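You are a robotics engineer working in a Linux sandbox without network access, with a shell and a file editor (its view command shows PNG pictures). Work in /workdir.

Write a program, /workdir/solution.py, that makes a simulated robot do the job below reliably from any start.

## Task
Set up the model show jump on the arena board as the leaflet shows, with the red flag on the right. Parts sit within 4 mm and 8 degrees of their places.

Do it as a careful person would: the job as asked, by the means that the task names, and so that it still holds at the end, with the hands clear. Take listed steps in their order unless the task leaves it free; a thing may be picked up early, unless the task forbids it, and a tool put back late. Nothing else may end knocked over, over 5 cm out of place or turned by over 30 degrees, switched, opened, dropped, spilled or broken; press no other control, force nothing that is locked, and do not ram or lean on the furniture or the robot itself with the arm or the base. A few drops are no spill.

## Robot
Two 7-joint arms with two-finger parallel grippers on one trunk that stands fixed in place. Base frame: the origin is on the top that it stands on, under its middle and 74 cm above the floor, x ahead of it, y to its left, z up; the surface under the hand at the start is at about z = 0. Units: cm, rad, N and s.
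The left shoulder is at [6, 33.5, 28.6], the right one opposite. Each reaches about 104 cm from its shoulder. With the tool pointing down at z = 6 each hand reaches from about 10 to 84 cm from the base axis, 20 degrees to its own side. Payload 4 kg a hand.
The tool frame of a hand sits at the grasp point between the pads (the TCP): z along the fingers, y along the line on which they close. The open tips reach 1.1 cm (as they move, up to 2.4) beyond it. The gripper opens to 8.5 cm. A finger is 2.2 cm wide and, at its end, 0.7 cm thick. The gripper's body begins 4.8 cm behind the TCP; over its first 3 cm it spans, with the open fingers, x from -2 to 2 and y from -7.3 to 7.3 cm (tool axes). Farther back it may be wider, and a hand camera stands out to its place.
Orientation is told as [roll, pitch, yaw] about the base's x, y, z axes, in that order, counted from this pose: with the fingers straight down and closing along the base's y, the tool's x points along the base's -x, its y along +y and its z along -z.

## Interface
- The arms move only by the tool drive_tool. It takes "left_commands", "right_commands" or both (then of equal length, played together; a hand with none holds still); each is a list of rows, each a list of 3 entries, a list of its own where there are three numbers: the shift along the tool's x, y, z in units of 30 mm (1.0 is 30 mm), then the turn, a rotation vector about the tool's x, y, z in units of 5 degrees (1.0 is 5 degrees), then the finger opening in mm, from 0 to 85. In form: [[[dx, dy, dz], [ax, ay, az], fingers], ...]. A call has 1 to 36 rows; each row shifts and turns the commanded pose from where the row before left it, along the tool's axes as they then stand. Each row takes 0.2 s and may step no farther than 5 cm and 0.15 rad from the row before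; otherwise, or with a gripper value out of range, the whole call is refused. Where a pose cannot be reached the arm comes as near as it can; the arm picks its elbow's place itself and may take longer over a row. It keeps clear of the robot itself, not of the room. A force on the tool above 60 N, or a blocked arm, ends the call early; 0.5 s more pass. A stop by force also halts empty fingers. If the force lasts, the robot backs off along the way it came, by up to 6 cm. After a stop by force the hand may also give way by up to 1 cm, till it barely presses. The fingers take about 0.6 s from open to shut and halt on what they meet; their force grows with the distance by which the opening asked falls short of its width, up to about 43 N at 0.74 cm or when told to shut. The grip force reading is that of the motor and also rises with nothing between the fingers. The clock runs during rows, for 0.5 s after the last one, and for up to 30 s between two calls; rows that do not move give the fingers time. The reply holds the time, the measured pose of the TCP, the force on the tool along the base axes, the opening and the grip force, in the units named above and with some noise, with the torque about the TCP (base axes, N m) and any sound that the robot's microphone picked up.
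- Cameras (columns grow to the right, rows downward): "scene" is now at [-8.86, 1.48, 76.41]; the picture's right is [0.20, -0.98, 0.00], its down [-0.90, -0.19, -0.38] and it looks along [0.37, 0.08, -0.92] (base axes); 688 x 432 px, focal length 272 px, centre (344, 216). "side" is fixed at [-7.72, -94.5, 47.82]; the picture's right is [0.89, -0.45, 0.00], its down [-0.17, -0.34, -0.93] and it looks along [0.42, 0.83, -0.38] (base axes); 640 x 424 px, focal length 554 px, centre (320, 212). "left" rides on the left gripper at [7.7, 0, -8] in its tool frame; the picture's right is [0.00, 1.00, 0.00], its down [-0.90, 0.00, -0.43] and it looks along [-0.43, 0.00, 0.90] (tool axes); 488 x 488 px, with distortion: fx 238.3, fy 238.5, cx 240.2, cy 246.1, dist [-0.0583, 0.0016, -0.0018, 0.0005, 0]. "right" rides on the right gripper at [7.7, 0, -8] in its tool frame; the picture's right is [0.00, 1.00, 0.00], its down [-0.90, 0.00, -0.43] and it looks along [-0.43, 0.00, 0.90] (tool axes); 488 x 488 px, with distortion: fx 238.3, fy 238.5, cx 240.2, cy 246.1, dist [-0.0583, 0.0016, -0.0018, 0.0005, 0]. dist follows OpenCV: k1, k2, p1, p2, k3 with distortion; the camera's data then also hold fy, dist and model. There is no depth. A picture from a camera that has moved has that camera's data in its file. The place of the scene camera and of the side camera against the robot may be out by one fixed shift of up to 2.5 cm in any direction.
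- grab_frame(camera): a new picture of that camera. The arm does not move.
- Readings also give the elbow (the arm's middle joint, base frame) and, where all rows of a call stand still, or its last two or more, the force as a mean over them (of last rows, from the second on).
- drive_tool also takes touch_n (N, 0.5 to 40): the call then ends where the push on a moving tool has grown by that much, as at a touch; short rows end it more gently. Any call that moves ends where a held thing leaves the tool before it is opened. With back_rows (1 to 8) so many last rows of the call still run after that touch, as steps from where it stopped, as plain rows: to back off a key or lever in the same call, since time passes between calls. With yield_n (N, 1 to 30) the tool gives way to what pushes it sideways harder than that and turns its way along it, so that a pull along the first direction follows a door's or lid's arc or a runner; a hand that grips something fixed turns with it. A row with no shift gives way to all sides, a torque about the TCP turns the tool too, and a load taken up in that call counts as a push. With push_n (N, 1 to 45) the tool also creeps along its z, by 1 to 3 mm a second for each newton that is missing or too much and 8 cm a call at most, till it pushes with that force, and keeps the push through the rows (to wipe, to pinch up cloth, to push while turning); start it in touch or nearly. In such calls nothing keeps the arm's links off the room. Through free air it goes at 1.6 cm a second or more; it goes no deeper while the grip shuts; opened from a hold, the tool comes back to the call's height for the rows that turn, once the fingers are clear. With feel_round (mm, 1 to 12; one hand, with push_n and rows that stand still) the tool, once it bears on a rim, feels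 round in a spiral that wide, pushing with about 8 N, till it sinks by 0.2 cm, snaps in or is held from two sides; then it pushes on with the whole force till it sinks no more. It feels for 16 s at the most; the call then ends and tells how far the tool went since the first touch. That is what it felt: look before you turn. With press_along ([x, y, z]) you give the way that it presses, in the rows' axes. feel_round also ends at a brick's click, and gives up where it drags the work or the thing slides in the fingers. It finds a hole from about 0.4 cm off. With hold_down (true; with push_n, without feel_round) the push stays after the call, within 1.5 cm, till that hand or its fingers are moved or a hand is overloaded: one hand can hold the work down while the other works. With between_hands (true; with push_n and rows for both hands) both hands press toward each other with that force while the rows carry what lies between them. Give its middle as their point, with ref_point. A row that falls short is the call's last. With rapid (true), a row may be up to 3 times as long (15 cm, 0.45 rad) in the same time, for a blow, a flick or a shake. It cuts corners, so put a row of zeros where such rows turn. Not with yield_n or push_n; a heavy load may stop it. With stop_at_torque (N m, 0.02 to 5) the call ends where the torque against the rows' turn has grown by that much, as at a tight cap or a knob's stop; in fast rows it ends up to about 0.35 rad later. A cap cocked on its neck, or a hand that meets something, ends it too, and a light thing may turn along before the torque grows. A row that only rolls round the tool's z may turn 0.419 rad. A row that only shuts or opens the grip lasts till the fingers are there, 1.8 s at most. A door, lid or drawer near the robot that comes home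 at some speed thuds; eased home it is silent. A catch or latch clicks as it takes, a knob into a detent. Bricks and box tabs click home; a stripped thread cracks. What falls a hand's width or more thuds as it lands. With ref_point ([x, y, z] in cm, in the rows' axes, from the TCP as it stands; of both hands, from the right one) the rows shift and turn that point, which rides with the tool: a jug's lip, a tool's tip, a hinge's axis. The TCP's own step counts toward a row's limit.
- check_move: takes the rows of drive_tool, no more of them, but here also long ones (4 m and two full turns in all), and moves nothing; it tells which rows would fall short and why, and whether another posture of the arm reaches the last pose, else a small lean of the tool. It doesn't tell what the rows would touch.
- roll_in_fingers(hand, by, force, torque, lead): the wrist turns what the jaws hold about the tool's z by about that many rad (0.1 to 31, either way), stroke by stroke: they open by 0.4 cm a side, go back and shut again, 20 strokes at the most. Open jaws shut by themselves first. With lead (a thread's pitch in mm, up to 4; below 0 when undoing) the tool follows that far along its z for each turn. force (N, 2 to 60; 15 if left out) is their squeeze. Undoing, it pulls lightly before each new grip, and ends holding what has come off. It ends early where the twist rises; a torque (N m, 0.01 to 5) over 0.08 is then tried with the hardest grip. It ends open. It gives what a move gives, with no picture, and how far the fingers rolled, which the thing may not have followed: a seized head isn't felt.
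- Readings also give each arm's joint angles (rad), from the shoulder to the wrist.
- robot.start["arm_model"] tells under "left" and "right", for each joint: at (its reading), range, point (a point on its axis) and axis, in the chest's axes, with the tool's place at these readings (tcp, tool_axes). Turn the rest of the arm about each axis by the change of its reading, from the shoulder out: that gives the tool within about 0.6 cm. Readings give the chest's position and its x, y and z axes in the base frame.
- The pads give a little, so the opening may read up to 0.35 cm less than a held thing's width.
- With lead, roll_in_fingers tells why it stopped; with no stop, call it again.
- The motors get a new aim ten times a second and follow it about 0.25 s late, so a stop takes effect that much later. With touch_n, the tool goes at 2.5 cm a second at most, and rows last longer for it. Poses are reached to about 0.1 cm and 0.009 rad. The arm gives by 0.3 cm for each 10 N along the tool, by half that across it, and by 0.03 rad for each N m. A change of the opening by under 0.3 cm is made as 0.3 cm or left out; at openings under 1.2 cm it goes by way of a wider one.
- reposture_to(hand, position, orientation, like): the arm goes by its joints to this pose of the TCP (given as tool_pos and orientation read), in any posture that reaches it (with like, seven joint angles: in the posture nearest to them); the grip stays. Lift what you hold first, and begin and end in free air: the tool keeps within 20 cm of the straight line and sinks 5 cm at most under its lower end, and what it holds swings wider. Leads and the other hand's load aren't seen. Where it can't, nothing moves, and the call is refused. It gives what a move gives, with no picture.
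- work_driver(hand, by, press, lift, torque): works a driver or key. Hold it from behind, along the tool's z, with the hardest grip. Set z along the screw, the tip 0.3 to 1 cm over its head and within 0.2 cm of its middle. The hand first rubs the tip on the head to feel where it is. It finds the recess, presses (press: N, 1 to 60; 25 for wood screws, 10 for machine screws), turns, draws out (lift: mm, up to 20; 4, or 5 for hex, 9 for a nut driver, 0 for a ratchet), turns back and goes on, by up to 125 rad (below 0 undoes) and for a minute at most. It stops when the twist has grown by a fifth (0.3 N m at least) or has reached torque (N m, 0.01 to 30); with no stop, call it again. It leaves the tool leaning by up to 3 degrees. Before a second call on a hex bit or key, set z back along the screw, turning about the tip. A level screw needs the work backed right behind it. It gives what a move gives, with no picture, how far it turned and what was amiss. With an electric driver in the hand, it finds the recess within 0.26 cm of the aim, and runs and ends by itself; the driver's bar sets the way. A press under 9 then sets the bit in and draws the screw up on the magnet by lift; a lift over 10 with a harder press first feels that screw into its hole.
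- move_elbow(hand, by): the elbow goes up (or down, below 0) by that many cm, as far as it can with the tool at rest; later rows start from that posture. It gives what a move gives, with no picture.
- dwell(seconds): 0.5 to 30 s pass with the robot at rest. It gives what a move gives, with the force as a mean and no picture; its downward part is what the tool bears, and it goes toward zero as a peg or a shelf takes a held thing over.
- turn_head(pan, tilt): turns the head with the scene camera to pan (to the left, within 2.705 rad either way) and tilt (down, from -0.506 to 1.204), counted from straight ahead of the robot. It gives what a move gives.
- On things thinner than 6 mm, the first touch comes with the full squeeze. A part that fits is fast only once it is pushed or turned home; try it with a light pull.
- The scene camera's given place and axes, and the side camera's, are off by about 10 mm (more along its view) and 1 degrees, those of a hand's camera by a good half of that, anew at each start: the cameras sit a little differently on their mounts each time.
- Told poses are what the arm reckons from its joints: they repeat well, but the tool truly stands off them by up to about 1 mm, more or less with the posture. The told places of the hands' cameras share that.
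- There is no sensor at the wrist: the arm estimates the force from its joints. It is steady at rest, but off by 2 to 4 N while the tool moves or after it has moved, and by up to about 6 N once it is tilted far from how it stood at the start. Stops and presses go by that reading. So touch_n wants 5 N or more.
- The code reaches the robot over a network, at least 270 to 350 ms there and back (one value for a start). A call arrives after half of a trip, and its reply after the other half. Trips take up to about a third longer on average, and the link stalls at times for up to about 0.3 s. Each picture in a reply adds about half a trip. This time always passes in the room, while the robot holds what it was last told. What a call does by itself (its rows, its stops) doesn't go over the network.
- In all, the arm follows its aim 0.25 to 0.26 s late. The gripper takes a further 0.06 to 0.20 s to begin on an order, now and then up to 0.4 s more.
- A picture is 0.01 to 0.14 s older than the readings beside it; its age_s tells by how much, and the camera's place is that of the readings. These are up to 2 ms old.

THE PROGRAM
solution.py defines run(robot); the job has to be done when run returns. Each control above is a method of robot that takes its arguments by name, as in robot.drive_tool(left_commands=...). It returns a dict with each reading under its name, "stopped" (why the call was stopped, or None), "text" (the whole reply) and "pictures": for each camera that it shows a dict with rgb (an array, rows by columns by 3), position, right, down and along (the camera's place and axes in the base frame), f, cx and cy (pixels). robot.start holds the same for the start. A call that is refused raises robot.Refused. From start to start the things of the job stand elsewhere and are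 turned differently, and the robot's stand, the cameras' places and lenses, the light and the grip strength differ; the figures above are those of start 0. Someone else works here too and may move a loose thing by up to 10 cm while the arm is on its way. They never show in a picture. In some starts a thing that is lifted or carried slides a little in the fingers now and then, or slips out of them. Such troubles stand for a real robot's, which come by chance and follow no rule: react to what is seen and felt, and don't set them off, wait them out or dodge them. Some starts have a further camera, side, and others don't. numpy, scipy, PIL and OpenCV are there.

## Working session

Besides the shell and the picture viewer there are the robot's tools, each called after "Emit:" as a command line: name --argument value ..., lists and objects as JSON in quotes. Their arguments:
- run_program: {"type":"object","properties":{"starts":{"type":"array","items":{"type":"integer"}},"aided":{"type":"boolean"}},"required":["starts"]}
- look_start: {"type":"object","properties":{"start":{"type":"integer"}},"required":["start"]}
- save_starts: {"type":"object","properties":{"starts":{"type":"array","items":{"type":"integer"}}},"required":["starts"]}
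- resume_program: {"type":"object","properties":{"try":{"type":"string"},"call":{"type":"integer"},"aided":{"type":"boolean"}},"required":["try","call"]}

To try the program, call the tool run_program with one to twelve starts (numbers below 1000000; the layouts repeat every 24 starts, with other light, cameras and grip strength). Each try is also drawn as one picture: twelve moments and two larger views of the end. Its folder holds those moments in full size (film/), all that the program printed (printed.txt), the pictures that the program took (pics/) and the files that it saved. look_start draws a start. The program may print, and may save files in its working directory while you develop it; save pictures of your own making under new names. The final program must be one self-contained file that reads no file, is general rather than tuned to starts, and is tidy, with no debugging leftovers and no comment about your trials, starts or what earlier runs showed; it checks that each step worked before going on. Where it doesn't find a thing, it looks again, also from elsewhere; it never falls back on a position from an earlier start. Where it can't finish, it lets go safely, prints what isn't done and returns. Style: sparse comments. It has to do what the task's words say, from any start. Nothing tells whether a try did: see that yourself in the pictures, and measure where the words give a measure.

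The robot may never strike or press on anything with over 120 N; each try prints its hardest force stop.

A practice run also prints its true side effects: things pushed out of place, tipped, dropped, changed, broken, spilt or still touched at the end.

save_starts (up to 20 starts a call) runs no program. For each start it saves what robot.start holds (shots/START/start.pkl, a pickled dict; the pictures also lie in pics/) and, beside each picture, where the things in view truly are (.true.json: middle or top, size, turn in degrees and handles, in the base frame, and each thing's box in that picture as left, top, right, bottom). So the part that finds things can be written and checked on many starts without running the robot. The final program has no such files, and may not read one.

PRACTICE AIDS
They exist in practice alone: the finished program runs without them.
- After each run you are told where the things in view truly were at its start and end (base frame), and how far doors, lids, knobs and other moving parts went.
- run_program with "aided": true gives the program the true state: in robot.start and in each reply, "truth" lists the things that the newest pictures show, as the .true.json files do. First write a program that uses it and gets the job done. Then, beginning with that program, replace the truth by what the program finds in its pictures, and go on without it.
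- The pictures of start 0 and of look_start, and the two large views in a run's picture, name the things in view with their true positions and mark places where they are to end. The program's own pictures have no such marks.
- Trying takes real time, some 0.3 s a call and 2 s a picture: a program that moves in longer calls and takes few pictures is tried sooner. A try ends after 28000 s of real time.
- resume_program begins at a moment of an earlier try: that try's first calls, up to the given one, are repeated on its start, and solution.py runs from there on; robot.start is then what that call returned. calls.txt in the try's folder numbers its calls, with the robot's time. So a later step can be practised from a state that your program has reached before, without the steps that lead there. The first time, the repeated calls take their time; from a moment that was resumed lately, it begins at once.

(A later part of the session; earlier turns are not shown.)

```bash
cd /workdir && ls src && cat src/50_spot.py
```

```text
10_geom.py
20_arm.py
30_fit.py
40_kinds.py
50_spot.py
55_tumble.py
60_motion.py
70_plan.py
80_world.py
90_job.py
dev_drop.py
dev_hook.py
dev_resume.py
explore2.py
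explore_base.py
x_small.py
x_survey.py


# ---------------------------------------------------------------- spotting things by colour and shape

def ramp(x, low, high):
    return np.clip((x - low) / (high - low), 0, 1)


def colour_maps(view, board=None):
    """How well each pixel fits each of COLOURS, judged against the bench's wood."""
    log = np.log(cv2.GaussianBlur(view.rgb, (0, 0), 0.6) + 4)
    u, v, light = log[..., 0] - log[..., 1], log[..., 2] - log[..., 1], log[..., 1]
    wood = (u > 0.08) & (u < 0.42) & (v < -0.2) & (light > 4)
    if not wood.any():
        return np.zeros(wood.shape + (len(COLOURS),), np.float32)
    bench = wood if board is None else wood & ~silhouette(view, board)
    bench = bench if bench.sum() > 2000 else wood
    u, v = u - np.median(u[bench]), v - np.median(v[bench])
    near = [cv2.blur(cv2.blur(a.astype(np.float32), (61, 61)), (61, 61)) for a in (light * wood, wood)]
    light = light - (near[0] + 0.02 * np.median(light[wood])) / (near[1] + 0.02)
    grey = v - u
    red = ramp(u + 0.3 * v, 0.09, 0.19) * ramp(u, -0.02, 0.08)
    green = ramp(-u - v, 0.06, 0.2) * ramp(-u, 0.08, 0.18) * ramp(-light, 0, 0.2)
    blue = ramp(grey - 0.3 * light, 0.58, 0.76) * ramp(v, 0.3, 0.45)
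    pale = ramp(grey + 0.25 * np.maximum(light, 0), 0.22, 0.36)
    white = pale * ramp(light, -0.5, -0.2)
    black = ramp(0.4 * ramp(grey, 0.1, 0.4) - light, 0.5, 0.8) * (1 - red) * (1 - green) * (1 - ramp(grey, 0.6, 0.8))
    wood = (1 - red) * (1 - green) * (1 - pale) * (1 - black)
    board = ramp(-cv2.GaussianBlur(u + 0.25 * v, (0, 0), 1.2), 0.015, 0.04)
    return np.dstack([red, green, blue, white, black, wood * board, wood * (1 - board), wood, 1 - wood]).astype('f')


def silhouette(view, solid):
    mask = np.zeros(view.size[::-1], np.uint8)
    lines = place(inv(view.T), box_lines(solid)).reshape(-1, 12, 2, 3)
    t = np.linspace(0, 1, 12)[:, None, None, None]
    points = (lines[:, :, 0] * (1 - t) + lines[:, :, 1] * t).transpose(1, 0, 2, 3).reshape(len(lines), -1, 3)
    for p, uv in zip(points, view.pixels(points)):
        if (p[:, 2] > 0.5).sum() > 2:
            cv2.fillConvexPoly(mask, cv2.convexHull(np.rint(uv[p[:, 2] > 0.5]).astype(np.int32)), 1)
    return mask > 0


def agreement(view, kind, poses, colour=None):
    """For each pose, the pixels that the thing would fill, those in clear view and those of the right colour."""
    chosen = slice(None) if colour is None else kind.colours == colour
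    M = (inv(view.T) @ np.reshape(poses, (-1, 4, 4))).astype('f')
    turn = M[:, :3, :3].transpose(0, 2, 1)
    p = kind.points[chosen] @ turn + M[:, None, :3, 3]
    facing = -(kind.areas[chosen] @ turn * p).sum(2)
    grazing = 0.15 * np.linalg.norm(kind.areas[chosen], axis=1) * p[..., 2]
    area = facing * (facing > grazing) * view.f[0] ** 2 / np.maximum(p[..., 2], 3) ** 3
    uv = view.pixels(p)
    u, v = np.rint(np.clip(uv, 0, view.size - 1)).astype(int).transpose(2, 0, 1)
    clear = area * (view.inside(uv) & view.clear[v, u] & (p[..., 2] > 3))
    return area.sum(1), clear.sum(1), (clear * view.colours[v, u, kind.colours[chosen]]).sum(1)


def merit(view, kind, poses):
    batches = [agreement(view, kind, poses[i:i + 1500]) for i in range(0, len(poses), 1500)]
    whole, clear, right = np.concatenate(batches, 1)
    return right - 0.45 * clear


def turned(poses, centres, moves):
    """Each pose after each level move (dx, dy, turn about its centre)."""
    R = turns(Z, moves[:, 2])
    T = np.tile(np.eye(4), (len(poses), len(moves), 1, 1))
    T[..., :3, :3] = R @ poses[:, None, :3, :3]
    T[..., :3, 3] = np.einsum('mij,nj->nmi', R, poses[:, :3, 3] - centres) + centres[:, None] + moves * [1, 1, 0]
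    return T


def best_unlike(kind, poses, merits, count, by):
    chosen = []
    for T in poses[np.argsort(-merits)[:300]]:
        if len(chosen) < count and all(unlike(kind, T, other, by) for other in chosen):
            chosen.append(T)
    return np.array(chosen)


def climb(view, kind, poses, keep, steps):
    """Slides and turns the best few unlike poses until their colours fit best."""
    poses = best_unlike(kind, poses, merit(view, kind, poses), keep, 1.5 * steps[0])
    moves = np.array(list(itertools.product((0, -1, 1), repeat=3))) * [1, 1, 1.3 / max(kind.radius, 4)]
    for step in steps:
        tried = turned(poses, poses[:, :3, :3] @ kind.middle + poses[:, :3, 3], moves * step)
        merits = merit(view, kind, tried.reshape(-1, 4, 4)).reshape(len(poses), -1)
        poses = tried[np.arange(len(poses)), merits.argmax(1)]
    return poses, merits.max(1)


def unlike(kind, A, B, by):
    """Whether two poses put some corner of the thing farther apart than by."""
    corners = place(A, kind.corners)
    return all(np.abs(corners - place(B @ S, kind.corners)).max() > by for S in kind.alike)


def settle(view, kind, T, blocks, slack=1.0, lean=0.004, rise=0.1):
    """Fits a thing that rests near T to the picture's edges; gives its pose and how well it fits."""
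    middle = place(T, kind.middle)
    scale = view.f[0] / np.linalg.norm(middle - view.eye)

    def moved(x):
        return pose(middle) @ nudge(x) @ pose(-middle) @ T

    sigma = [slack, slack, rise + 10 * lean, lean, lean, 1.5 * slack / max(kind.radius, 4)]
    reaches = np.maximum(np.array([0.7, 0.45, 0.3, 0.15, 0, 0]) * min(slack * scale, 14), [2.5, 2.5, 2, 2, 1.5, 1.5])
    fit = fit_edges([(view, kind.shape, blocks)], lambda x: [inv(view.T) @ moved(x)], sigma, reaches)
    return moved(fit.x), fit.score[0]


def misfits(view, kind, poses, clear):
    """How badly each pose explains the picture, if faces that look one way, each hollow and its ground have one shade.

    Where a pose puts flowers, any shades will do, at a fixed cost.
    """
    uv = view.project(np.vstack([place(T, kind.corners) for T in poses]))
    low, high = np.clip(uv.min(0) - 4, 0, view.size - 9), np.clip(uv.max(0) + 4, 8, view.size - 1)
    step = max(np.sqrt((high - low).prod()) / (56 if kind.radius < 4 else 90), 0.4)
    grid = np.stack(np.meshgrid(*(np.arange(a, b, step) for a, b in zip(low, high))), -1)
    ways, faces = view.rays(grid), []
    for T in poses:
        rays = place(inv(T), view.eye), ways @ T[:3, :3]
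        hit, points, normals = (kind.solid if kind is PLANTER else kind.shape.solid).cast(*rays)
        face = hit * (1 + np.abs(normals).argmax(1) + 3 * kind.colour_of(points))
        for i, hollow in enumerate(kind.hollows):
            face[hollow.holds(points)] = -1 - 2 * i
            face[hollow.cast(*rays)[0] & ~hit] = -2 - 2 * i
        faces.append(face.reshape(grid.shape[:2]))
    used = cv2.dilate(np.any(faces, 0).astype(np.uint8), np.ones((2 * int(2.5 / step) + 1,) * 2)) > 0
    used &= view.sample(clear.astype('f'), grid) > 0.99
    if used.sum() < 40:
        return np.zeros(len(poses))
    shades, errors = np.log(view.sample(view.tone, grid)[used] + 10), []
    for face in faces:
        A = np.column_stack([cv2.GaussianBlur((face == i).astype('f'), (0, 0), 0.9 / step)[used] for i in np.union1d(face, [0])])
        A = np.column_stack([A, A[:, :1] * (grid[used] - low) / (high - low)])
        rest = shades - A @ np.linalg.lstsq(A, shades, rcond=1e-3)[0]
        error = np.sqrt((rest ** 2).sum(1) + 0.001)
        errors.append(np.where(face[used] > 3 * COLOURS.index('other'), 0.25, error).mean())
    return np.log(errors) * min(np.sqrt(used.sum() / 900) * step, 1.5)


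def differs(A, B):
    return angle(A, B) > 0.8 or apart(A, B) > 3.5


def lead_of(kind, poses, costs):
    """By how much the cheapest pose beats those that really differ from it."""
    best = poses[costs.argmin()]
    others = [cost for cost, T in zip(costs, poses) if all(differs(T, best @ S) for S in kind.alike)]
    return min(min(others, default=np.inf) - costs.min(), 1.0)


def best_fit(view, kind, poses, blocks, slack, fallen, known=None):
    """The best of some rough poses and their rivals once settled, its edges' fit, and its lead over the rivals.

    The lead that a known thing has from earlier pictures counts for the poses that agree with it.
    """
    def costs():
        earlier = [known.lead * differs(T, known.T) if known else 0 for T, _ in fits]
        sunk = [max(-0.25 - view.slop - lowest(kind.solid.at(T)), 0) for T, _ in fits]
        return misfits(view, kind, [T for T, _ in fits], view.clear) + earlier + sunk

    lean = 0.03 if fallen and (known is None or known.rough) else 0.004
    fits = [settle(view, kind, T, blocks, slack, lean) for T in poses]
    fits += [settle(view, kind, T, blocks, 0.3, lean) for T in rivals(kind, fits[costs().argmin()][0], fallen)]
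    cost = costs()
    T, edges = fits[cost.argmin()]
    return T, edges, lead_of(kind, [T for T, _ in fits], cost)


def looks_right(view, kind, T, shown, edges=0.0):
    """Whether that share of the thing is in clear view with its colours in place; well-fitting edges excuse shade."""
    (whole,), (clear,), (right,) = agreement(view, kind, T)
    needed = np.interp(edges, (0.55, 0.8), (0.66, 0.28))
    if clear < max(shown * whole, 25) or right < needed * clear:
        return False
    parts = [agreement(view, kind, T, colour) for colour in set(kind.colours)]
    return all(good[0] > min(needed, 0.4) * seen[0] - 3 - 0.01 * clear for _, seen, good in parts)


def level_poses(xs, ys, yaws):
    moves = np.array(list(itertools.product(xs, ys, yaws)), float)
    return turned(np.eye(4)[None], np.zeros((1, 3)), moves)[0]


def bench_grid(step, reach=90):
    span = np.arange(-reach, reach + 1, step)
    grid = np.array(list(itertools.product(span, span, [0.0])))
    return grid[(np.linalg.norm(grid, axis=1) < reach) & (grid[:, 0] > -30)]


def colour_at(view, points, colour):
    """A colour's fit at points; 0 where they are out of clear view."""
    p = place(inv(view.T), points)
    uv = view.pixels(p)
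    u, v = np.moveaxis(np.rint(np.clip(uv, 0, view.size - 1)).astype(int), -1, 0)
    clear = view.inside(uv) & view.clear[v, u] & (p[..., 2] > 3)
    return clear if colour is None else clear * view.colours[v, u, COLOURS.index(colour)]


def find_board(view, blocks, rise=0.1, near=None):
    """The board, anywhere or near a pose; rise is the doubt about the camera's height."""
    grid = bench_grid(2.5, 70)
    grid = grid[colour_at(view, grid + BOARD_TOP * Z, 'board') > 0.3]
    if near is not None:
        grid = grid[np.linalg.norm(grid - near[:3, 3], axis=1) < 13]
    poses = [] if near is None else [near]
    if len(grid):
        tried = np.concatenate([pose(p) @ level_poses([0], [0], rad(np.arange(0, 180, 10))) for p in grid])
        tried, merits = climb(view, BOARD, tried, 3, (1.5, 1.5, 0.8, 0.5))
        poses += list(tried[merits > 0.7 * merits.max()])
    fits = [settle(view, BOARD, T @ S, blocks, 1.5, 0.004 + 0.008 * rise, rise) for T in poses for S in QUARTERS[::2]]
    T, score = max(fits, key=lambda fit: fit[1], default=(None, 0))
    return T if score > 0.5 else None


def fit_mount(views, boards, known=None):
    """How a camera sits off its told pose, and the board's pose, from the board as each view shows it."""
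    start = flat(*boards[-1][:2, 3], 0, heading(boards[-1])) if known is None else known
    sigma = np.array([1.0] * 3 + [0.015] * 3 + ([2, 2, 0.03, 0.05] if known is None else [1e-3] * 4))
    corners = BOARD.corners[1::2]

    def poses(x):
        return [inv(view.told @ nudge(x)) @ start @ flat(*x[6:]) for view in views]

    def miss(x):
        off = [place(M, corners) - place(inv(view.T) @ T, corners) for M, view, T in zip(poses(x), views, boards)]
        return np.append(np.ravel(off) / 0.1, x / sigma)

    x = least_squares(miss, np.zeros(10), loss='soft_l1', x_scale=sigma).x
    sights = [(view, BOARD.shape, view.robot) for view in views]
    fit = fit_edges(sights, lambda more: poses(x + more), sigma, [4, 3, 2, 2, 1.5])
    x = x + fit.x
    for view in views:
        view.T = view.told @ nudge(x)
    board = start @ flat(*x[6:])
    return nudge(x), flat(*board[:2, 3], 0, heading(board))


def best_border(view, poses, outer, inner, beyond=()):
    """The pose with the most pairs of points that have wood at the outer and none at the inner or beyond."""
    counts = []
    for batch in np.array_split(poses, len(poses) // 3000 + 1):
        a, b, *more = (p @ batch[:, :3, :3].transpose(0, 2, 1) + batch[:, None, :3, 3] for p in (outer, inner, *beyond))
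        strays = sum(colour_at(view, p, 'wood') for p in [b] + more)
        counts.append((colour_at(view, a, 'wood') * colour_at(view, b, 'other') - strays).sum(1))
    counts = np.concatenate(counts)
    return poses[counts.argmax()], counts.max()


def find_house(view, near=None):
    """The house wall runs along the bench's far edge."""
    poses = level_poses([0], np.arange(30, 110, 1.0), [0])
    poses = np.concatenate([flat(0, 0, 0, rad(turn)) @ poses for turn in range(-170, -9)])
    if near is not None:
        poses = poses[np.linalg.norm(poses[:, :3, 3] - near[:3, 3], axis=1) < 8]
    line = np.outer(np.arange(-110, 111, 2.5), X)
    T, count = best_border(view, poses, line - 1.5 * Y, line + 1.5 * Y, [line + 6 * Y, line + 12 * Y])
    return T if count > 6 else None


def find_leaflet(view, house, blocks, near=None):
    poses = house @ level_poses(np.arange(-80, 80, 1.5), np.arange(-42, -13, 1.5), rad(np.arange(-30, 31, 3)))
    if near is not None:
        poses = poses[np.linalg.norm(poses[:, :3, 3] - near[:3, 3], axis=1) < 10]
    up = LEAFLET.solid.R[0, :, 1]
    foot = np.outer(np.arange(-20, 21, 2.5), X)
    sides = [(s * 21.15 * X + t * up, s * 1.5 * X) for s in (1, -1) for t in np.arange(1, 14, 1.5)]
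    outer = np.vstack([foot - 2 * Y] + [p + out for p, out in sides])
    inner = np.vstack([foot + 1.2 * up] + [p - out for p, out in sides])
    T, count = best_border(view, poses, outer, inner)
    return settle(view, LEAFLET, settle(view, LEAFLET, T, blocks, 2.5)[0], blocks, 1.0)[0] if count > 8 else None


def spot_parts(view, kinds, levels, allowed, blocks, fallen=()):
    """Parts that account for coloured patches in clear view, as (kind, pose, lead), the largest first."""
    found = []
    for colour in sorted({colour for kind in kinds for colour, _ in kind.marks}):
        mask = (view.colours[..., COLOURS.index(colour)] > 0.5) & view.clear
        _, _, stats, centres = cv2.connectedComponentsWithStats(mask.astype(np.uint8))
        for area, centre in zip(stats[1:, cv2.CC_STAT_AREA], centres[1:]):
            ground = view.on_level(centre, 2.0)[0]
            size = area * (np.linalg.norm(ground - view.eye) / view.f[0]) ** 2
            if area < 4 or not 0.25 < size < 400 or not allowed(ground):
                continue
            for kind in kinds:
                poses = patch_poses(view, kind, colour, centre, levels(ground), kind in fallen)
                if not len(poses):
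                    continue
                whole = agreement(view, kind, poses, COLOURS.index(colour))[0]
                poses = poses[(area < 1.8 * whole + 10) & (area > 0.03 * whole)]
                if len(poses):
                    keep = 10 if kind in fallen else 4
                    poses, merits = climb(view, kind, poses, keep, (1.4, 1.4, 0.7, 0.7, 0.35))
                    if kind in fallen and kind.radius > 4:
                        poses = np.concatenate([poses, propped(kind, poses[merits.argmax()], view.eye)])
                        poses, merits = climb(view, kind, poses, 6, (0.7, 0.7, 0.35))
                    if looks_right(view, kind, poses[merits.argmax()], 0.4, 0.7):
                        found.append((merits.max(), kind, poses[merits > 0.7 * merits.max()]))
    parts = []
    for _, kind, poses in sorted(found, key=lambda f: -f[0]):
        shown = 0.8 if kind.radius < 4 else 0.45
        poses = [T for T in poses if looks_right(view, kind, T, shown, 0.7)]
        if poses:
            T, edges, lead = best_fit(view, kind, poses, blocks, 0.7, kind in fallen)
            free, busy = clutter(view, kind, T)
            sharp = edges > 0.72 and agreement(view, kind, T)[1][0] > 300
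            distinct = sharp or (busy < 0.7 if kind.radius > 4 else free > 0.6 and busy < 0.16)
            if edges > 0.4 and distinct and looks_right(view, kind, T, shown, edges):
                parts.append((kind, T, lead))
                view.clear &= ~silhouette(view, kind.solid.at(T).grown(0.25))
    return parts


def clutter(view, kind, T):
    """The share of a ring round a thing that is in clear view, and the share of that which isn't bare wood."""
    solid = kind.solid.at(T)
    ring = silhouette(view, solid.grown(1.3)) & ~silhouette(view, solid.grown(0.5))
    clear = ring & view.clear
    return clear.sum() / max(ring.sum(), 1), view.colours[clear, COLOURS.index('other')].sum() / max(clear.sum(), 1)


def rivals(kind, T, fallen):
    """Poses that fill nearly the same outline."""
    if kind in POLE.values():
        return [T @ pose(x * X) for x in (-7, 7)]
    if kind in STANDARD.values() and T[2, 2] > 0.9:
        return [T @ flat(0, 0, 0, turn) for turn in rad([30, -30])]
    pivot = pose(kind.middle * np.eye(3)[kind.long])
    pivot[2, 3] = kind.shape.solid.corners()[..., 2].max() / 2
    poses = [T]
    for R in Rotation.create_group('O').as_matrix():
        F = T @ pivot @ pose(R=R) @ inv(pivot)
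        rests = any(rest[2] @ F[2, :3] > 0.9 for rest in (kind.rests if fallen else UPRIGHT))
        if abs(R[kind.long, kind.long]) > 0.9 and rests and all(angle(F, other @ S) > 0.1 for other in poses for S in kind.alike):
            poses.append(shifted(F, (lowest(kind.solid.at(T)) - lowest(kind.solid.at(F))) * Z))
    return poses[1:]


def patch_poses(view, kind, colour, pixel, levels, fallen):
    """Poses that would put one of a kind's marks at a pixel."""
    poses = [np.zeros((0, 4, 4))]
    yaws = np.arange(0, 2 * np.pi, min(0.39, 1.4 / kind.radius))
    for mark in (np.array(at, float) for c, at in kind.marks if c == colour):
        for R, level in itertools.product(kind.rests if fallen else UPRIGHT,
                                          levels + kind.levels if fallen else kind.levels or levels):
            T = kind.resting(R, level)
            at = place(T, mark)
            T = shifted(T, view.on_level(pixel, at[2])[0] - at)
            poses.append(turned(T[None], place(T, mark)[None], np.outer(yaws, Z))[0])
    return np.concatenate(poses)
```

```bash
cd /workdir && cat r4.py r5.py h20.py; cat ed.py; cat build.sh
```

```text
"""room and board over all saved starts"""
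from snaplib import *
import os
from multiprocessing import Pool
class S0:
    class Refused(Exception): pass
    def __init__(s,st): s.start=st
    def grab_frame(s,camera): return s.start
def do(n):
    st,tr=load_start(n); job=Job(S0(st)); w=job.world; v=job.look(); w.see_room(v)
    B=find_board(v,v.robot,1.5); t=[true_pose(t) for t in tr['scene'] if t['name']=='arena board'][0]
    r=dict(n=n,H=w.house,L=w.leaflet,B=None if B is None else (apart(B,t),np.degrees(angle(B,t))),true=t)
    return r
def rel(H,t):
    """distance of the board from the wall, and the wall's heading in the board's frame"""
    return -place(inv(H),t[:3,3])[1],np.degrees(heading(inv(t)@H))
if __name__=='__main__':
    ns=sorted(int(d) for d in os.listdir('shots'))
    with Pool(2) as p: res=p.map(do,ns,2)
    pickle.dump(res,open('v/r4.pkl','wb'))
    for L in range(24):
        rs=[r for r in res if r['n']%24==L]; good=[r for r in rs if r['H'] is not None]
        a=np.array([[*rel(r['H'],r['true']),*(inv(r['true'])@r['L'])[:2,3],np.degrees(heading(inv(r['true'])@r['L']))] for r in good]); m=np.median(a,0); d=a-m; d[:,[1,4]]=(d[:,[1,4]]+180)%360-180
        print(L,len(rs),'median',m.round(0),'max dev',np.abs(d).max(0).round(1),'NONE',[r['n'] for r in rs if r['H'] is None],'odd',[r['n'] for r,x in zip(good,d) if np.abs(x).max()>4.5],'B',[(r['n'],r['B']) for r in rs if r['B'] is None or r['B'][0]>5 or r['B'][1]>5])
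from r4 import *
res=pickle.load(open('v/r4.pkl','rb')); rows=[]
def uv_of(view):
    log=np.log(cv2.GaussianBlur(view.rgb,(0,0),0.6)+4); u,v,light=log[...,0]-log[...,1],log[...,2]-log[...,1],log[...,1]
    wood=(u>0.08)&(u<0.42)&(v<-0.2)&(light>4)
    return u-np.median(u[wood]),v-np.median(v[wood]),np.median(u[wood]),np.median(v[wood]),wood
for r in res:
    H=r['H'] if r['H'] is not None else flat(42,-43,0,rad(-136))
    st,tr=load_start(r['n']); job=Job(S0(st)); v=job.look(); job.world.prepare(v); u,vv,mu,mv,wood=uv_of(v)
    out=[r['n'],mu,mv]
    for ys in (np.arange(5,25,1.),np.arange(-16,-4,1.)):
        p=place(H,[(x,y,0) for x in np.arange(-70,70,1.) for y in ys]); 
        if r['L'] is not None: p=p[~LEAFLET.solid.at(r['L']).grown(4).hides(v.eye,p)]
        px=v.project(p); px=px[v.inside(px)].astype(int); px=px[v.clear[px[:,1],px[:,0]]]
        g=(vv-u)[px[:,1],px[:,0]]; uu=u[px[:,1],px[:,0]]
        out+=[*np.percentile(g,[10,50] if ys[0]>0 else [50,80]),*np.percentile(uu,[50,90] if ys[0]>0 else [20,50])] if len(g)>10 else [np.nan]*4
    rows.append(out)
a=np.array(rows); print('n mu mv | wall g10 g50 u50 u90 | bench g50 g80 u20 u50')
print(np.nanpercentile(a[:,1:],[0,5,50,95,100],axis=0).round(2))
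print(a[np.argsort(a[:,3])[:8]].round(2)); print(a[np.argsort(-a[:,8])[:6]].round(2))
from snaplib import *
def b(T): return '   none      ' if T is None else '%4.0f,%4.0f,%4.0f'%(*T[:2,3],np.degrees(heading(T)))
start,sn=load_snaps('runs/031_start1103'); ims=[]
for s in sn:
    job,arm,v=restore(start,s); w=job.world; w.prepare(v)
    H=find_house(v); L=None if H is None else find_leaflet(v,H,v.robot); print(b(H),b(L),b(w.board))
    im=rgb_im(v); m=maps_im(v)
    if H is not None:
        for u in v.project(place(H,np.outer(np.arange(-110,111,2.5),X))):
            for i in (im,m): cv2.circle(i,tuple(int(x) for x in u),2,(255,0,255),-1)
    if L is not None: draw(im,v,[(LEAFLET,L)])
    ims+=[im,m]
sheet(ims,2)

def sub(p,a,b,n=1):
    p='/workdir/src/'+[f for f in __import__('os').listdir('/workdir/src') if f.startswith(p)][0]
    s=open(p).read(); assert a in s,(p,a); open(p,'w').write(s.replace(a,b) if n==0 else s.replace(a,b,n))
def cut(p,a,b,new):
    p='/workdir/src/'+[f for f in __import__('os').listdir('/workdir/src') if f.startswith(p)][0]
    s=open(p).read(); i=s.index(a); j=s.index(b,i+1) if b else len(s); open(p,'w').write(s[:i]+new+s[j:])
#!/bin/sh
# build.sh [dev]
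cd /workdir; cat src/[0-9]*.py > solution.py
[ "$1" = dev ] && cat src/dev_hook.py >> solution.py
[ -n "$2" ] && cat "$2" >> solution.py
python -m py_compile solution.py && wc -l solution.py
```

```bash
cd /workdir && cat src/40_kinds.py | head -80; cat src/80_world.py
```

```text
# ---------------------------------------------------------------- the things of the job

BOARD_TOP, SOCKET_FLOOR, RECESS_FLOOR, RACK_FLOOR, CRADLE_FLOOR = 1.8, 0.6, 1.3, 0.5, 1.2
SOCKET_X, SOCKET_Y, PLANTER_X, PLANTER_Y = 13.5, {'short': 0.0, 'tall': 6.2}, 5.0, -5.5
SHOULDER, POST_TOP = {'short': 7.5, 'tall': 10.5}, {'short': 12.2, 'tall': 16.2}
POLE_ON_CUP, FLAG_DEPTH = 0.9, 1.4
COLOURS = ('red', 'green', 'blue', 'white', 'black', 'board', 'bench', 'wood', 'other')
QUARTERS = [flat(0, 0, 0, k * np.pi / 2) for k in range(4)]
UPRIGHT, OVERTURNED = [np.eye(3)], [spin(X * np.pi)]
ON_PENNANT = [spin(Y * rad(68))]
ON_FACE, ON_END = ([spin(axis * s * np.pi / 2) for s in (1, -1)] for axis in (X, Y))


def grip(at, across, width, depth, cost=0.0):
    """Pads on both sides of a point; the tips pass it by depth."""
    return SimpleNamespace(at=np.array(at, float), across=across, width=width, depth=depth, cost=cost)


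class Kind:
    """A sort of thing. Marks are coloured patches to spot it by; alike are the turns that leave it the same."""

    def __init__(self, name, shape, coats, step, marks=(), rests=UPRIGHT, grips=(), alike=QUARTERS[:1],
                 levels=(), bulk=None, hollows=()):
        self.name, self.shape, self.coats, self.marks, self.hollows = name, shape, coats, marks, hollows
        self.rests, self.grips, self.alike, self.levels = rests, grips, alike, list(levels)
        self.solid = shape.solid if bulk is None else bulk
        self.corners = self.solid.corners().reshape(-1, 3)
        self.middle = (self.corners.min(0) + self.corners.max(0)) / 2
        self.foot = self.corners[self.corners[:, 2] < self.corners[:, 2].min() + 0.01]
        self.radius = np.linalg.norm(self.corners - self.middle, axis=1).max()
        self.long = np.ptp(self.corners, axis=0).argmax()
        self.paint(coats[0][1], step)

    def paint(self, body, step):
        """Points on the first coat's surface with their outward areas and colours; later coats cover earlier."""
        points, areas = [], []
        for c, R, h in zip(body.c, body.R, body.h):
            counts = np.ceil(2 * h / step).astype(int)
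            for axis, side in itertools.product(range(3), (1, -1)):
                spans = [[side] if k == axis else (2 * np.arange(n) + 1) / n - 1 for k, n in enumerate(counts)]
                face = np.array(list(itertools.product(*spans))) * h @ R.T + c
                points.append(face)
                areas.append(np.tile(side * R[:, axis] * 4 * h.prod() / h[axis] / len(face), (len(face), 1)))
        points, areas = np.vstack(points), np.vstack(areas)
        bare = ~body.holds(points + 0.02 * unit(areas))
        if len(self.rests) == 1 and not self.grips:
            bare &= unit(areas)[:, 2] > 0.3
        self.points, self.areas = points[bare].astype('f'), areas[bare].astype('f')
        self.colours = self.colour_of(self.points)

    def colour_of(self, points):
        colours = np.full(len(points), COLOURS.index(self.coats[0][0]))
        for colour, solid in self.coats[1:]:
            colours[solid.grown(0.01).holds(points)] = COLOURS.index(colour)
        return colours

    def nearest_rest(self, T):
        return max((R @ S[:3, :3] for R in self.rests for S in self.alike), key=lambda R: R[2] @ T[2, :3])

    def resting(self, R, level):
        """Its pose when turned by R and lying on a level, with its middle over the origin."""
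        return pose(np.append(-(R @ self.middle)[:2], level - (self.corners @ R[2]).min()), R)


def make_board():
    sockets = [(s * SOCKET_X, y, 0) for s in (1, -1) for y in SOCKET_Y.values()]
    lines = [outline(33, 18, BOARD_TOP), outline(18.16, 2.36, BOARD_TOP)]
    lines += [outline(2.09, 2.09, BOARD_TOP) + at for at in sockets]
    lines += [outline(6.16, 2.36, BOARD_TOP) + (s * PLANTER_X, PLANTER_Y, 0) for s in (1, -1)]
    solid = box(33, 18, (0, BOARD_TOP))
    return Kind('board', Shape(solid, 0.45, box(1, 1, (0.5, 1)), np.vstack(lines)),
                [('bench', box(39, 24, (0, BOARD_TOP))), ('board', solid)], 3.0)


def make_leaflet():
    upright = pose(R=spin(X * rad(60)))
    sheet = box(42.3, (0, 30.3), (-0.3, 0)).at(upright)
    shape = Shape(sheet, 1.0, box(1, 1, 0.1).at(pose(sheet.c[0], sheet.R[0])), place(upright, outline(42.3, (0, 30.3), 0)))


# ---------------------------------------------------------------- what is known of the bench

class Slot:
    """A part's place on the board. It begins to go in at entry above that, and is in free air at hover."""

    def __init__(self, name, kind, at, entry, hover=None):
        self.name, self.kind, self.at, self.entry, self.hover = name, kind, at, entry, hover or entry + 3
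        self.filled, self.lifts, self.T, self.cost, self.onward = False, 0, None, 0.0, None


def leaflet_steps():
    """The slots in the leaflet's order. The board's x is to the right as seen from the planters' side."""
    sides = {1: 'right', -1: 'left'}
    recess = BOARD_TOP - RECESS_FLOOR
    steps = [[Slot('the wall', WALL, flat(0, 0, RECESS_FLOOR), recess)],
             [Slot(f'the {sides[s]} planter', PLANTER, flat(s * PLANTER_X, PLANTER_Y, RECESS_FLOOR), recess) for s in sides]]
    steps += [[Slot(f'the {sides[s]} {size} standard', STANDARD[size], flat(s * SOCKET_X, y, SOCKET_FLOOR),
                    BOARD_TOP - SOCKET_FLOOR) for s in sides] for size, y in SOCKET_Y.items()]
    steps += [[Slot(f'the cup on the {sides[s]} {size} standard', CUP,
                    flat(s * SOCKET_X, y, SOCKET_FLOOR + SHOULDER[size], np.pi * (s > 0)), POST_TOP[size] - SHOULDER[size])
               for size, y in SOCKET_Y.items() for s in sides]]
    steps += [[Slot(f'the {POLE[size].name}', POLE[size], flat(0, y, SOCKET_FLOOR + SHOULDER[size] + POLE_ON_CUP),
                    1.3, POST_TOP[size] - SHOULDER[size] + 1.5)] for size, y in SOCKET_Y.items()]
    top = SOCKET_FLOOR + POST_TOP['tall']
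    return steps + [[Slot(f'the {FLAG[s].name}', FLAG[s], flat(s * SOCKET_X, SOCKET_Y['tall'], top - FLAG_DEPTH, np.pi * (s < 0)),
                          FLAG_DEPTH)] for s in sides]


class Thing:
    """A loose part, as last seen.

    A doubtful one wasn't recognised there lately, but still counts as an obstacle. A rough one may lie anyhow.
    One with a slot still sits in the jump and is to be lifted off.
    """

    def __init__(self, kind, T, error, view=None, lead=1.0, rough=False):
        self.kind, self.T, self.error, self.view, self.lead, self.rough = kind, T, error, view, lead, rough
        self.doubt, self.likeness, self.slot = False, kind.shape, None

    @property
    def solid(self):
        return self.kind.solid.at(self.T)

    @property
    def middle(self):
        return place(self.T, self.kind.middle)

    def stand(self):
        """The piece of the rack or of the poles' cradle that it rests in."""
        ground = flat(*self.T[:2, 3], 0, heading(self.T))
        if self.kind in STANDARD.values() and self.T[2, 2] > 0.95 and abs(self.T[2, 3] - RACK_FLOOR) < 0.3:
            return [box(5.4, 5.4, (0, 1.7)).at(ground)]
        if self.kind in POLE.values() and abs(self.T[2, 3] - 0.6 - CRADLE_FLOOR) < 0.3:
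            return [join([box(17, 6.6, (0, 0.5))] + [box((x, x + 1.6), 5.2, (0, 2.2)) for x in (-8.5, 6.9)]).at(ground)]
        return []


def sighting_error(view, point):
    sight = point - view.eye
    return view.slop + 1.2 * (sight @ sight) / max(-sight[2], 0.4 * np.linalg.norm(sight)) / view.f[0]


def refind(view, thing, blocks, slack, fallen):
    """A part's pose and lead if it shows within about slack of where it was."""
    kind, T = thing.kind, thing.T
    steps = np.array([0, 1, -1, 2, -2]) * max(slack, 0.5)
    moves = np.array(list(itertools.product(steps, steps, steps / max(kind.radius, 2.5))))
    tried, merits = climb(view, kind, turned(T[None], thing.middle[None], moves)[0], 3, (0.7, 0.35, 0.2, 0.1))
    poses = [T] + list(tried[merits >= merits.max() - 0.2 * abs(merits.max())])
    T, edges, lead = best_fit(view, kind, poses, blocks, 0.5, fallen, thing)
    if edges > 0.45 and looks_right(view, kind, T, 0.25, edges):
        return T, lead
    T, edges = settle(view, kind, thing.T, blocks, 0.3)
    return (T, thing.lead) if edges > 0.52 and not (thing.doubt or unlike(kind, T, thing.T, 0.4)) else (None, 0)


class World:
    def __init__(self):
        self.board = self.house = self.leaflet = None
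        self.steps = leaflet_steps()
        self.slots = [s for step in self.steps for s in step]
        self.loose, self.stands, self.fallen, self.lost = [], [], set(), {}
        self.unseen = bench_grid(5)

    def placed(self, but=()):
        return [s.kind.solid.at(self.board @ s.at) for s in self.slots if s.filled and s not in but]

    def things(self, but=()):
        stands = self.stands + [stand for t in self.loose for stand in t.stand()]
        return join([BOARD.solid.at(self.board)] + self.placed(but) + stands + [t.solid for t in self.loose if t not in but])

    def fixtures(self, margin):
        solids = [TRUNK.grown(0.7)]
        if self.house is not None:
            solids.append(box(400, (-5 - margin, 40), (0, 200)).at(self.house))
        if self.leaflet is not None:
            solids.append(LEAFLET.solid.at(self.leaflet).grown(margin))
        return join(solids)

    def on_bench(self, p):
        near = (np.linalg.norm(p, axis=-1) < 90) & (np.linalg.norm(p, axis=-1) > 4) & (p[..., 0] > -30)
        if self.house is None or self.leaflet is None:
            return near
        along = place(inv(self.house), p) - (inv(self.house) @ self.leaflet)[0, 3] * X
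        x, y, _ = np.moveaxis(place(inv(self.leaflet), p), -1, 0)
        return near & (along[..., 1] < -3) & (np.abs(along[..., 0]) < 78) & ((np.abs(x) > 21) | (y < 0))

    def levels(self, p):
        beyond = (np.abs(place(inv(self.board), p)[:2]) - BOARD.solid.h[0, :2]).max()
        return [0.0] * bool(beyond > -2) + [BOARD_TOP] * bool(beyond < 1)

    def grounded(self, kind, T, eye):
        """A pose slid along its sight line onto the bench or the board, if it nearly rests there."""
        middle = place(T, kind.middle)
        off = min((level - lowest(kind.solid.at(T)) for level in self.levels(middle)), key=abs)
        return T if kind.levels or abs(off) > 0.35 else shifted(T, (middle - eye) * off / (middle - eye)[2])

    def lacking(self):
        return [kind for kind in KIT if sum(t.kind is kind and not t.doubt for t in self.loose) < self.wanted(kind)]

    def wanted(self, kind):
        return sum(s.kind is kind and not s.filled for s in self.slots)

    def prepare(self, view, known=None):
        """Judges a picture's colours, and which pixels the robot and the known solids leave clear."""
        view.colours = colour_maps(view, None if self.board is None else BOARD.solid.at(self.board))
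        covers = [view.robot] + [solid.grown(0.3) for solid in known or []]
        if known is not None and self.leaflet is not None:
            covers.append(LEAFLET.solid.first().at(self.leaflet).grown(0.7))
        view.clear = ~silhouette(view, join(covers))

    def see_room(self, view):
        """Finds the house wall and the leaflet before it; once both are known, only refines them."""
        self.prepare(view)
        house = find_house(view, None if self.leaflet is None else self.house)
        leaflet = None if house is None else find_leaflet(view, house, view.robot, self.leaflet)
        if leaflet is not None:
            self.house, self.leaflet = house, leaflet

    def landmarks(self, focus):
        """The board with what stands on it; its edges thin out away from a point."""
        parts = [(BOARD, np.eye(4))] + [(s.kind, s.at) for s in self.slots if s.filled]
        solid = join([kind.solid.at(at) for kind, at in parts])
        points, tangents, shares = [], [], []
        for kind, at in parts:
            points.append(place(at, kind.shape.points))
            tangents.append(kind.shape.tangents @ at[:3, :3].T)
            others = [k.solid.at(T).grown(0.2) for k, T in parts[1:] if T is not at]
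            free = ~join(others).holds(points[-1]) if others else np.ones(len(points[-1]))
            inner = (np.abs(points[-1][:, :2]) < BOARD.solid.h[0, :2] - 0.1).all(1)
            shares.append(free * np.where(inner & (kind is BOARD), 1.5, 0.4))
        points, tangents, shares = (np.concatenate(a) for a in (points, tangents, shares))
        keep = thinned(shares * (0.3 + 1 / (1 + ((points - focus) ** 2).sum(1) / 30)))
        return SimpleNamespace(shape=Edges(solid, points[keep], tangents[keep]), middle=BOARD.middle, radius=BOARD.radius)

    def see_board(self, view, focus, anew=False):
        """The board's pose as a picture shows it, most truly near a point of it; None if it doesn't show there."""
        marks, blocks = self.landmarks(focus), join([view.robot] + [t.solid for t in self.loose])
        shifts = 0.15 * np.array(list(itertools.product(range(-8, 9), range(-8, 9), [0])))
        moved = sweep(view, marks.shape, self.board, blocks, self.board @ pose(focus), shifts, Z, 0.05)
        fits = [settle(view, marks, T, blocks, 0.3) for T in (self.board, moved)]
        if anew and max(score for _, score in fits) < 0.5:
            self.prepare(view)
            T = find_board(view, blocks, 0.1, self.board)
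            fits += [] if T is None else [settle(view, marks, T, blocks, 0.3)]
        T, score = max(fits, key=lambda fit: fit[1] + 0.07 * (fit is fits[0]))
        if score > (0.36 if T is fits[0][0] else 0.5) and edge_count(view, marks.shape, T, blocks) >= 15:
            self.board = flat(*T[:2, 3], 0, heading(T))
            return T

    def observe(self, view):
        """Follows the known parts in a picture and spots the lacking ones."""
        self.prepare(view, self.placed())
        if view.slop < 0.5:
            seen = (colour_at(view, self.unseen, None) & colour_at(view, self.unseen + 3 * Z, None)
                    & view.inside(view.project(self.unseen), 30) & (np.linalg.norm(self.unseen - view.eye, axis=1) < 48))
            self.unseen = self.unseen[~seen]
        for thing in sorted(self.loose, key=lambda t: np.linalg.norm(t.middle - view.eye)):
            self.track(view, thing)
        blocks = join([view.robot] + self.placed() + [t.solid for t in self.loose if not t.doubt])
        for kind, T, lead in spot_parts(view, self.lacking(), self.levels, self.on_bench, blocks, self.fallen):
            T = self.grounded(kind, T, view.eye)
            self.add(Thing(kind, T, sighting_error(view, T[:3, 3]), view, lead, kind in self.fallen))
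        for old in [t for t in self.loose if t.doubt]:
            if sum(t.kind is old.kind and not t.doubt and t.error < 0.35 for t in self.loose) >= self.wanted(old.kind):
                self.remove(old)

    def track(self, view, thing):
        kind, error = thing.kind, sighting_error(view, thing.middle)
        (whole,), (clear,), _ = agreement(view, kind, thing.T)
        if clear > max(0.3 * whole, 30) and error < max(1.3 * thing.error, 0.35):
            blocks = join([view.robot] + self.placed() + [t.solid for t in self.loose if t is not thing and not t.doubt])
            T, lead = refind(view, thing, blocks, thing.error + error, kind in self.fallen)
            if T is not None:
                if error < 1.3 * thing.error or unlike(kind, T, thing.T, 2 * error + 0.3):
                    thing.T, thing.error, thing.view = self.grounded(kind, T, view.eye), error * (whole / clear) ** 0.5, view
                thing.doubt, thing.lead = False, lead
            elif clear > 0.6 * whole:
                self.mistrust(thing)
                place_ = silhouette(view, thing.solid) & view.clear
                if place_.any() and view.colours[place_, COLOURS.index('wood')].mean() > 0.85:
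                    self.remove(thing)
        if not thing.doubt:
            view.clear &= ~silhouette(view, thing.solid.grown(0.25 + (thing.view is not view) * error))

    def mistrust(self, thing):
        if not thing.doubt:
            thing.doubt = True
            self.lose(thing.kind, thing.middle)
            if self.fallen:
                self.fallen.add(thing.kind)

    def lose(self, kind, point, radius=16):
        """The bench round a point has to be looked at again."""
        self.lost[kind] = point * [1, 1, 0]
        grid = bench_grid(5)
        self.unseen = np.unique(np.vstack([self.unseen, grid[np.linalg.norm(grid - self.lost[kind], axis=1) < radius]]), axis=0)

    def add(self, new):
        """Takes in a newly spotted part, in place of doubtful ones that it accounts for."""
        for old in [t for t in self.loose if t.doubt and t.kind is new.kind and t.solid.gap(new.solid, 0) < 0]:
            self.remove(old)
        self.loose.append(new)

    def remove(self, thing):
        if thing.slot:
            thing.slot.filled, thing.slot.lifts = False, thing.slot.lifts + 1
        else:
            self.loose.remove(thing)
            self.stands += thing.stand() if thing.error < 0.5 else []

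    def see_slot(self, view, board, place_):
        """Whether a picture shows a part in its slot; None if it doesn't show enough."""
        kind, T = place_.kind, board @ place_.at
        others = join([view.robot] + [s.kind.solid.at(board @ s.at) for s in self.slots if s.filled and s is not place_])
        blocks = others + BOARD.solid.at(board)
        if edge_count(view, kind.shape, T, blocks) < 25:
            return None
        found, score = settle(view, kind, T, blocks, 0.3, 0.01)
        if kind is PLANTER:
            poses = [found] + [settle(view, kind, F, blocks, 0.3, 0.01)[0] for F in rivals(kind, found, True)]
            costs = misfits(view, kind, poses, ~silhouette(view, others.grown(0.1)))
            score *= costs[0] < costs.min() + 0.3
        return bool(score > 0.45 and apart(found, T) < 0.35 and angle(found, T) < rad(7))


def pads_of(arm):
    return pose((tip_reach(arm.width) - 1.0) * Z)


def gripper(arm):
    return (finger_solid(arm.width) + PALM).grown(0.15).at(arm.tool)


def fit_hold(view, arm, hold, shapes, blocks):
    """The held part's pose in the tool's frame near a guess, and how well the shapes fit; it stays between the pads."""
    def held(x):
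        return pads_of(arm) @ nudge(x) @ inv(pads_of(arm)) @ hold

    fit = fit_edges([(view, shape, blocks) for shape in shapes], lambda x: [inv(view.T) @ arm.tool @ held(x)] * len(shapes),
                    [0.08, 0.12, 0.08, 0.005, 0.012, 0.005], [4, 3, 2, 1.5, 1.5])
    return held(fit.x), 0.75 * fit.score[0] + 0.25 * fit.score[-1]


def likeness(view, kind, T, blocks):
    """The edges that a picture shows on a part, in its own frame, with no direction outweighing the others."""
    solid, eye = kind.shape.solid.grown(0.07), place(inv(T), view.eye)
    J = view.contrast()
    v, u = np.nonzero(silhouette(view, solid.at(T)) & (J[..., 0] + J[..., 2] > 0.65))
    xx, xy, yy = J[v, u].T
    turn = np.arctan2(2 * xy, xx - yy) / 2
    uv, normal = np.column_stack([u, v]), np.column_stack([np.cos(turn), np.sin(turn)])
    off, strength = edges_across(view, uv, normal, 1.5)
    keep = (np.abs(off) < 0.55) & (strength > 8) & view.inside(uv, 6)
    if not keep.any():
        return kind.shape
    uv, along = (uv + off[:, None] * normal)[keep], normal[keep, ::-1] * [1, -1]
    ways = view.rays(uv) @ T[:3, :3]
    hit, points, _ = solid.cast(eye, ways)
    hit[hit] = ~blocks.grown(0.08).hides(view.eye, place(T, points[hit]))
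    bins = np.rint(turn[keep][hit] / rad(45)).astype(int) % 4
    hit[hit] = thinned(60 / np.bincount(bins, minlength=4)[bins])
    return Edges(kind.shape.solid, points[hit], unit(view.rays(uv + along) @ T[:3, :3] - ways)[hit])


def see_load(view, arm, things):
    """The held part's pose in the tool's frame, and how well its likeness fits.

    It may have sagged; any other slide or turn needs much better evidence.
    """
    shapes, blocks = [arm.load.likeness, arm.load.kind.shape], gripper(arm) + things
    best = fit_hold(view, arm, arm.hold, shapes, blocks)
    start = arm.tool @ shifted(arm.hold, (best[0] - arm.hold)[1, 3] * Y)
    sags = np.outer(np.arange(-0.8, 2.5, 0.06), unit(-arm.tool[2, :3] * [1, 0, 1]))
    slides = 0.12 * np.array(list(itertools.product(range(-10, 11), [0], range(-6, 17))))
    for shifts, turn, margin in ((sags, 0, 0.05), (slides, 0.35, 0.17)):
        T = sweep(view, shapes[0], start, blocks, arm.tool @ pads_of(arm), shifts, Y, turn)
        moved = fit_hold(view, arm, inv(arm.tool) @ T, shapes, blocks)
        best = moved if moved[1] > best[1] + margin else best
    return best
```

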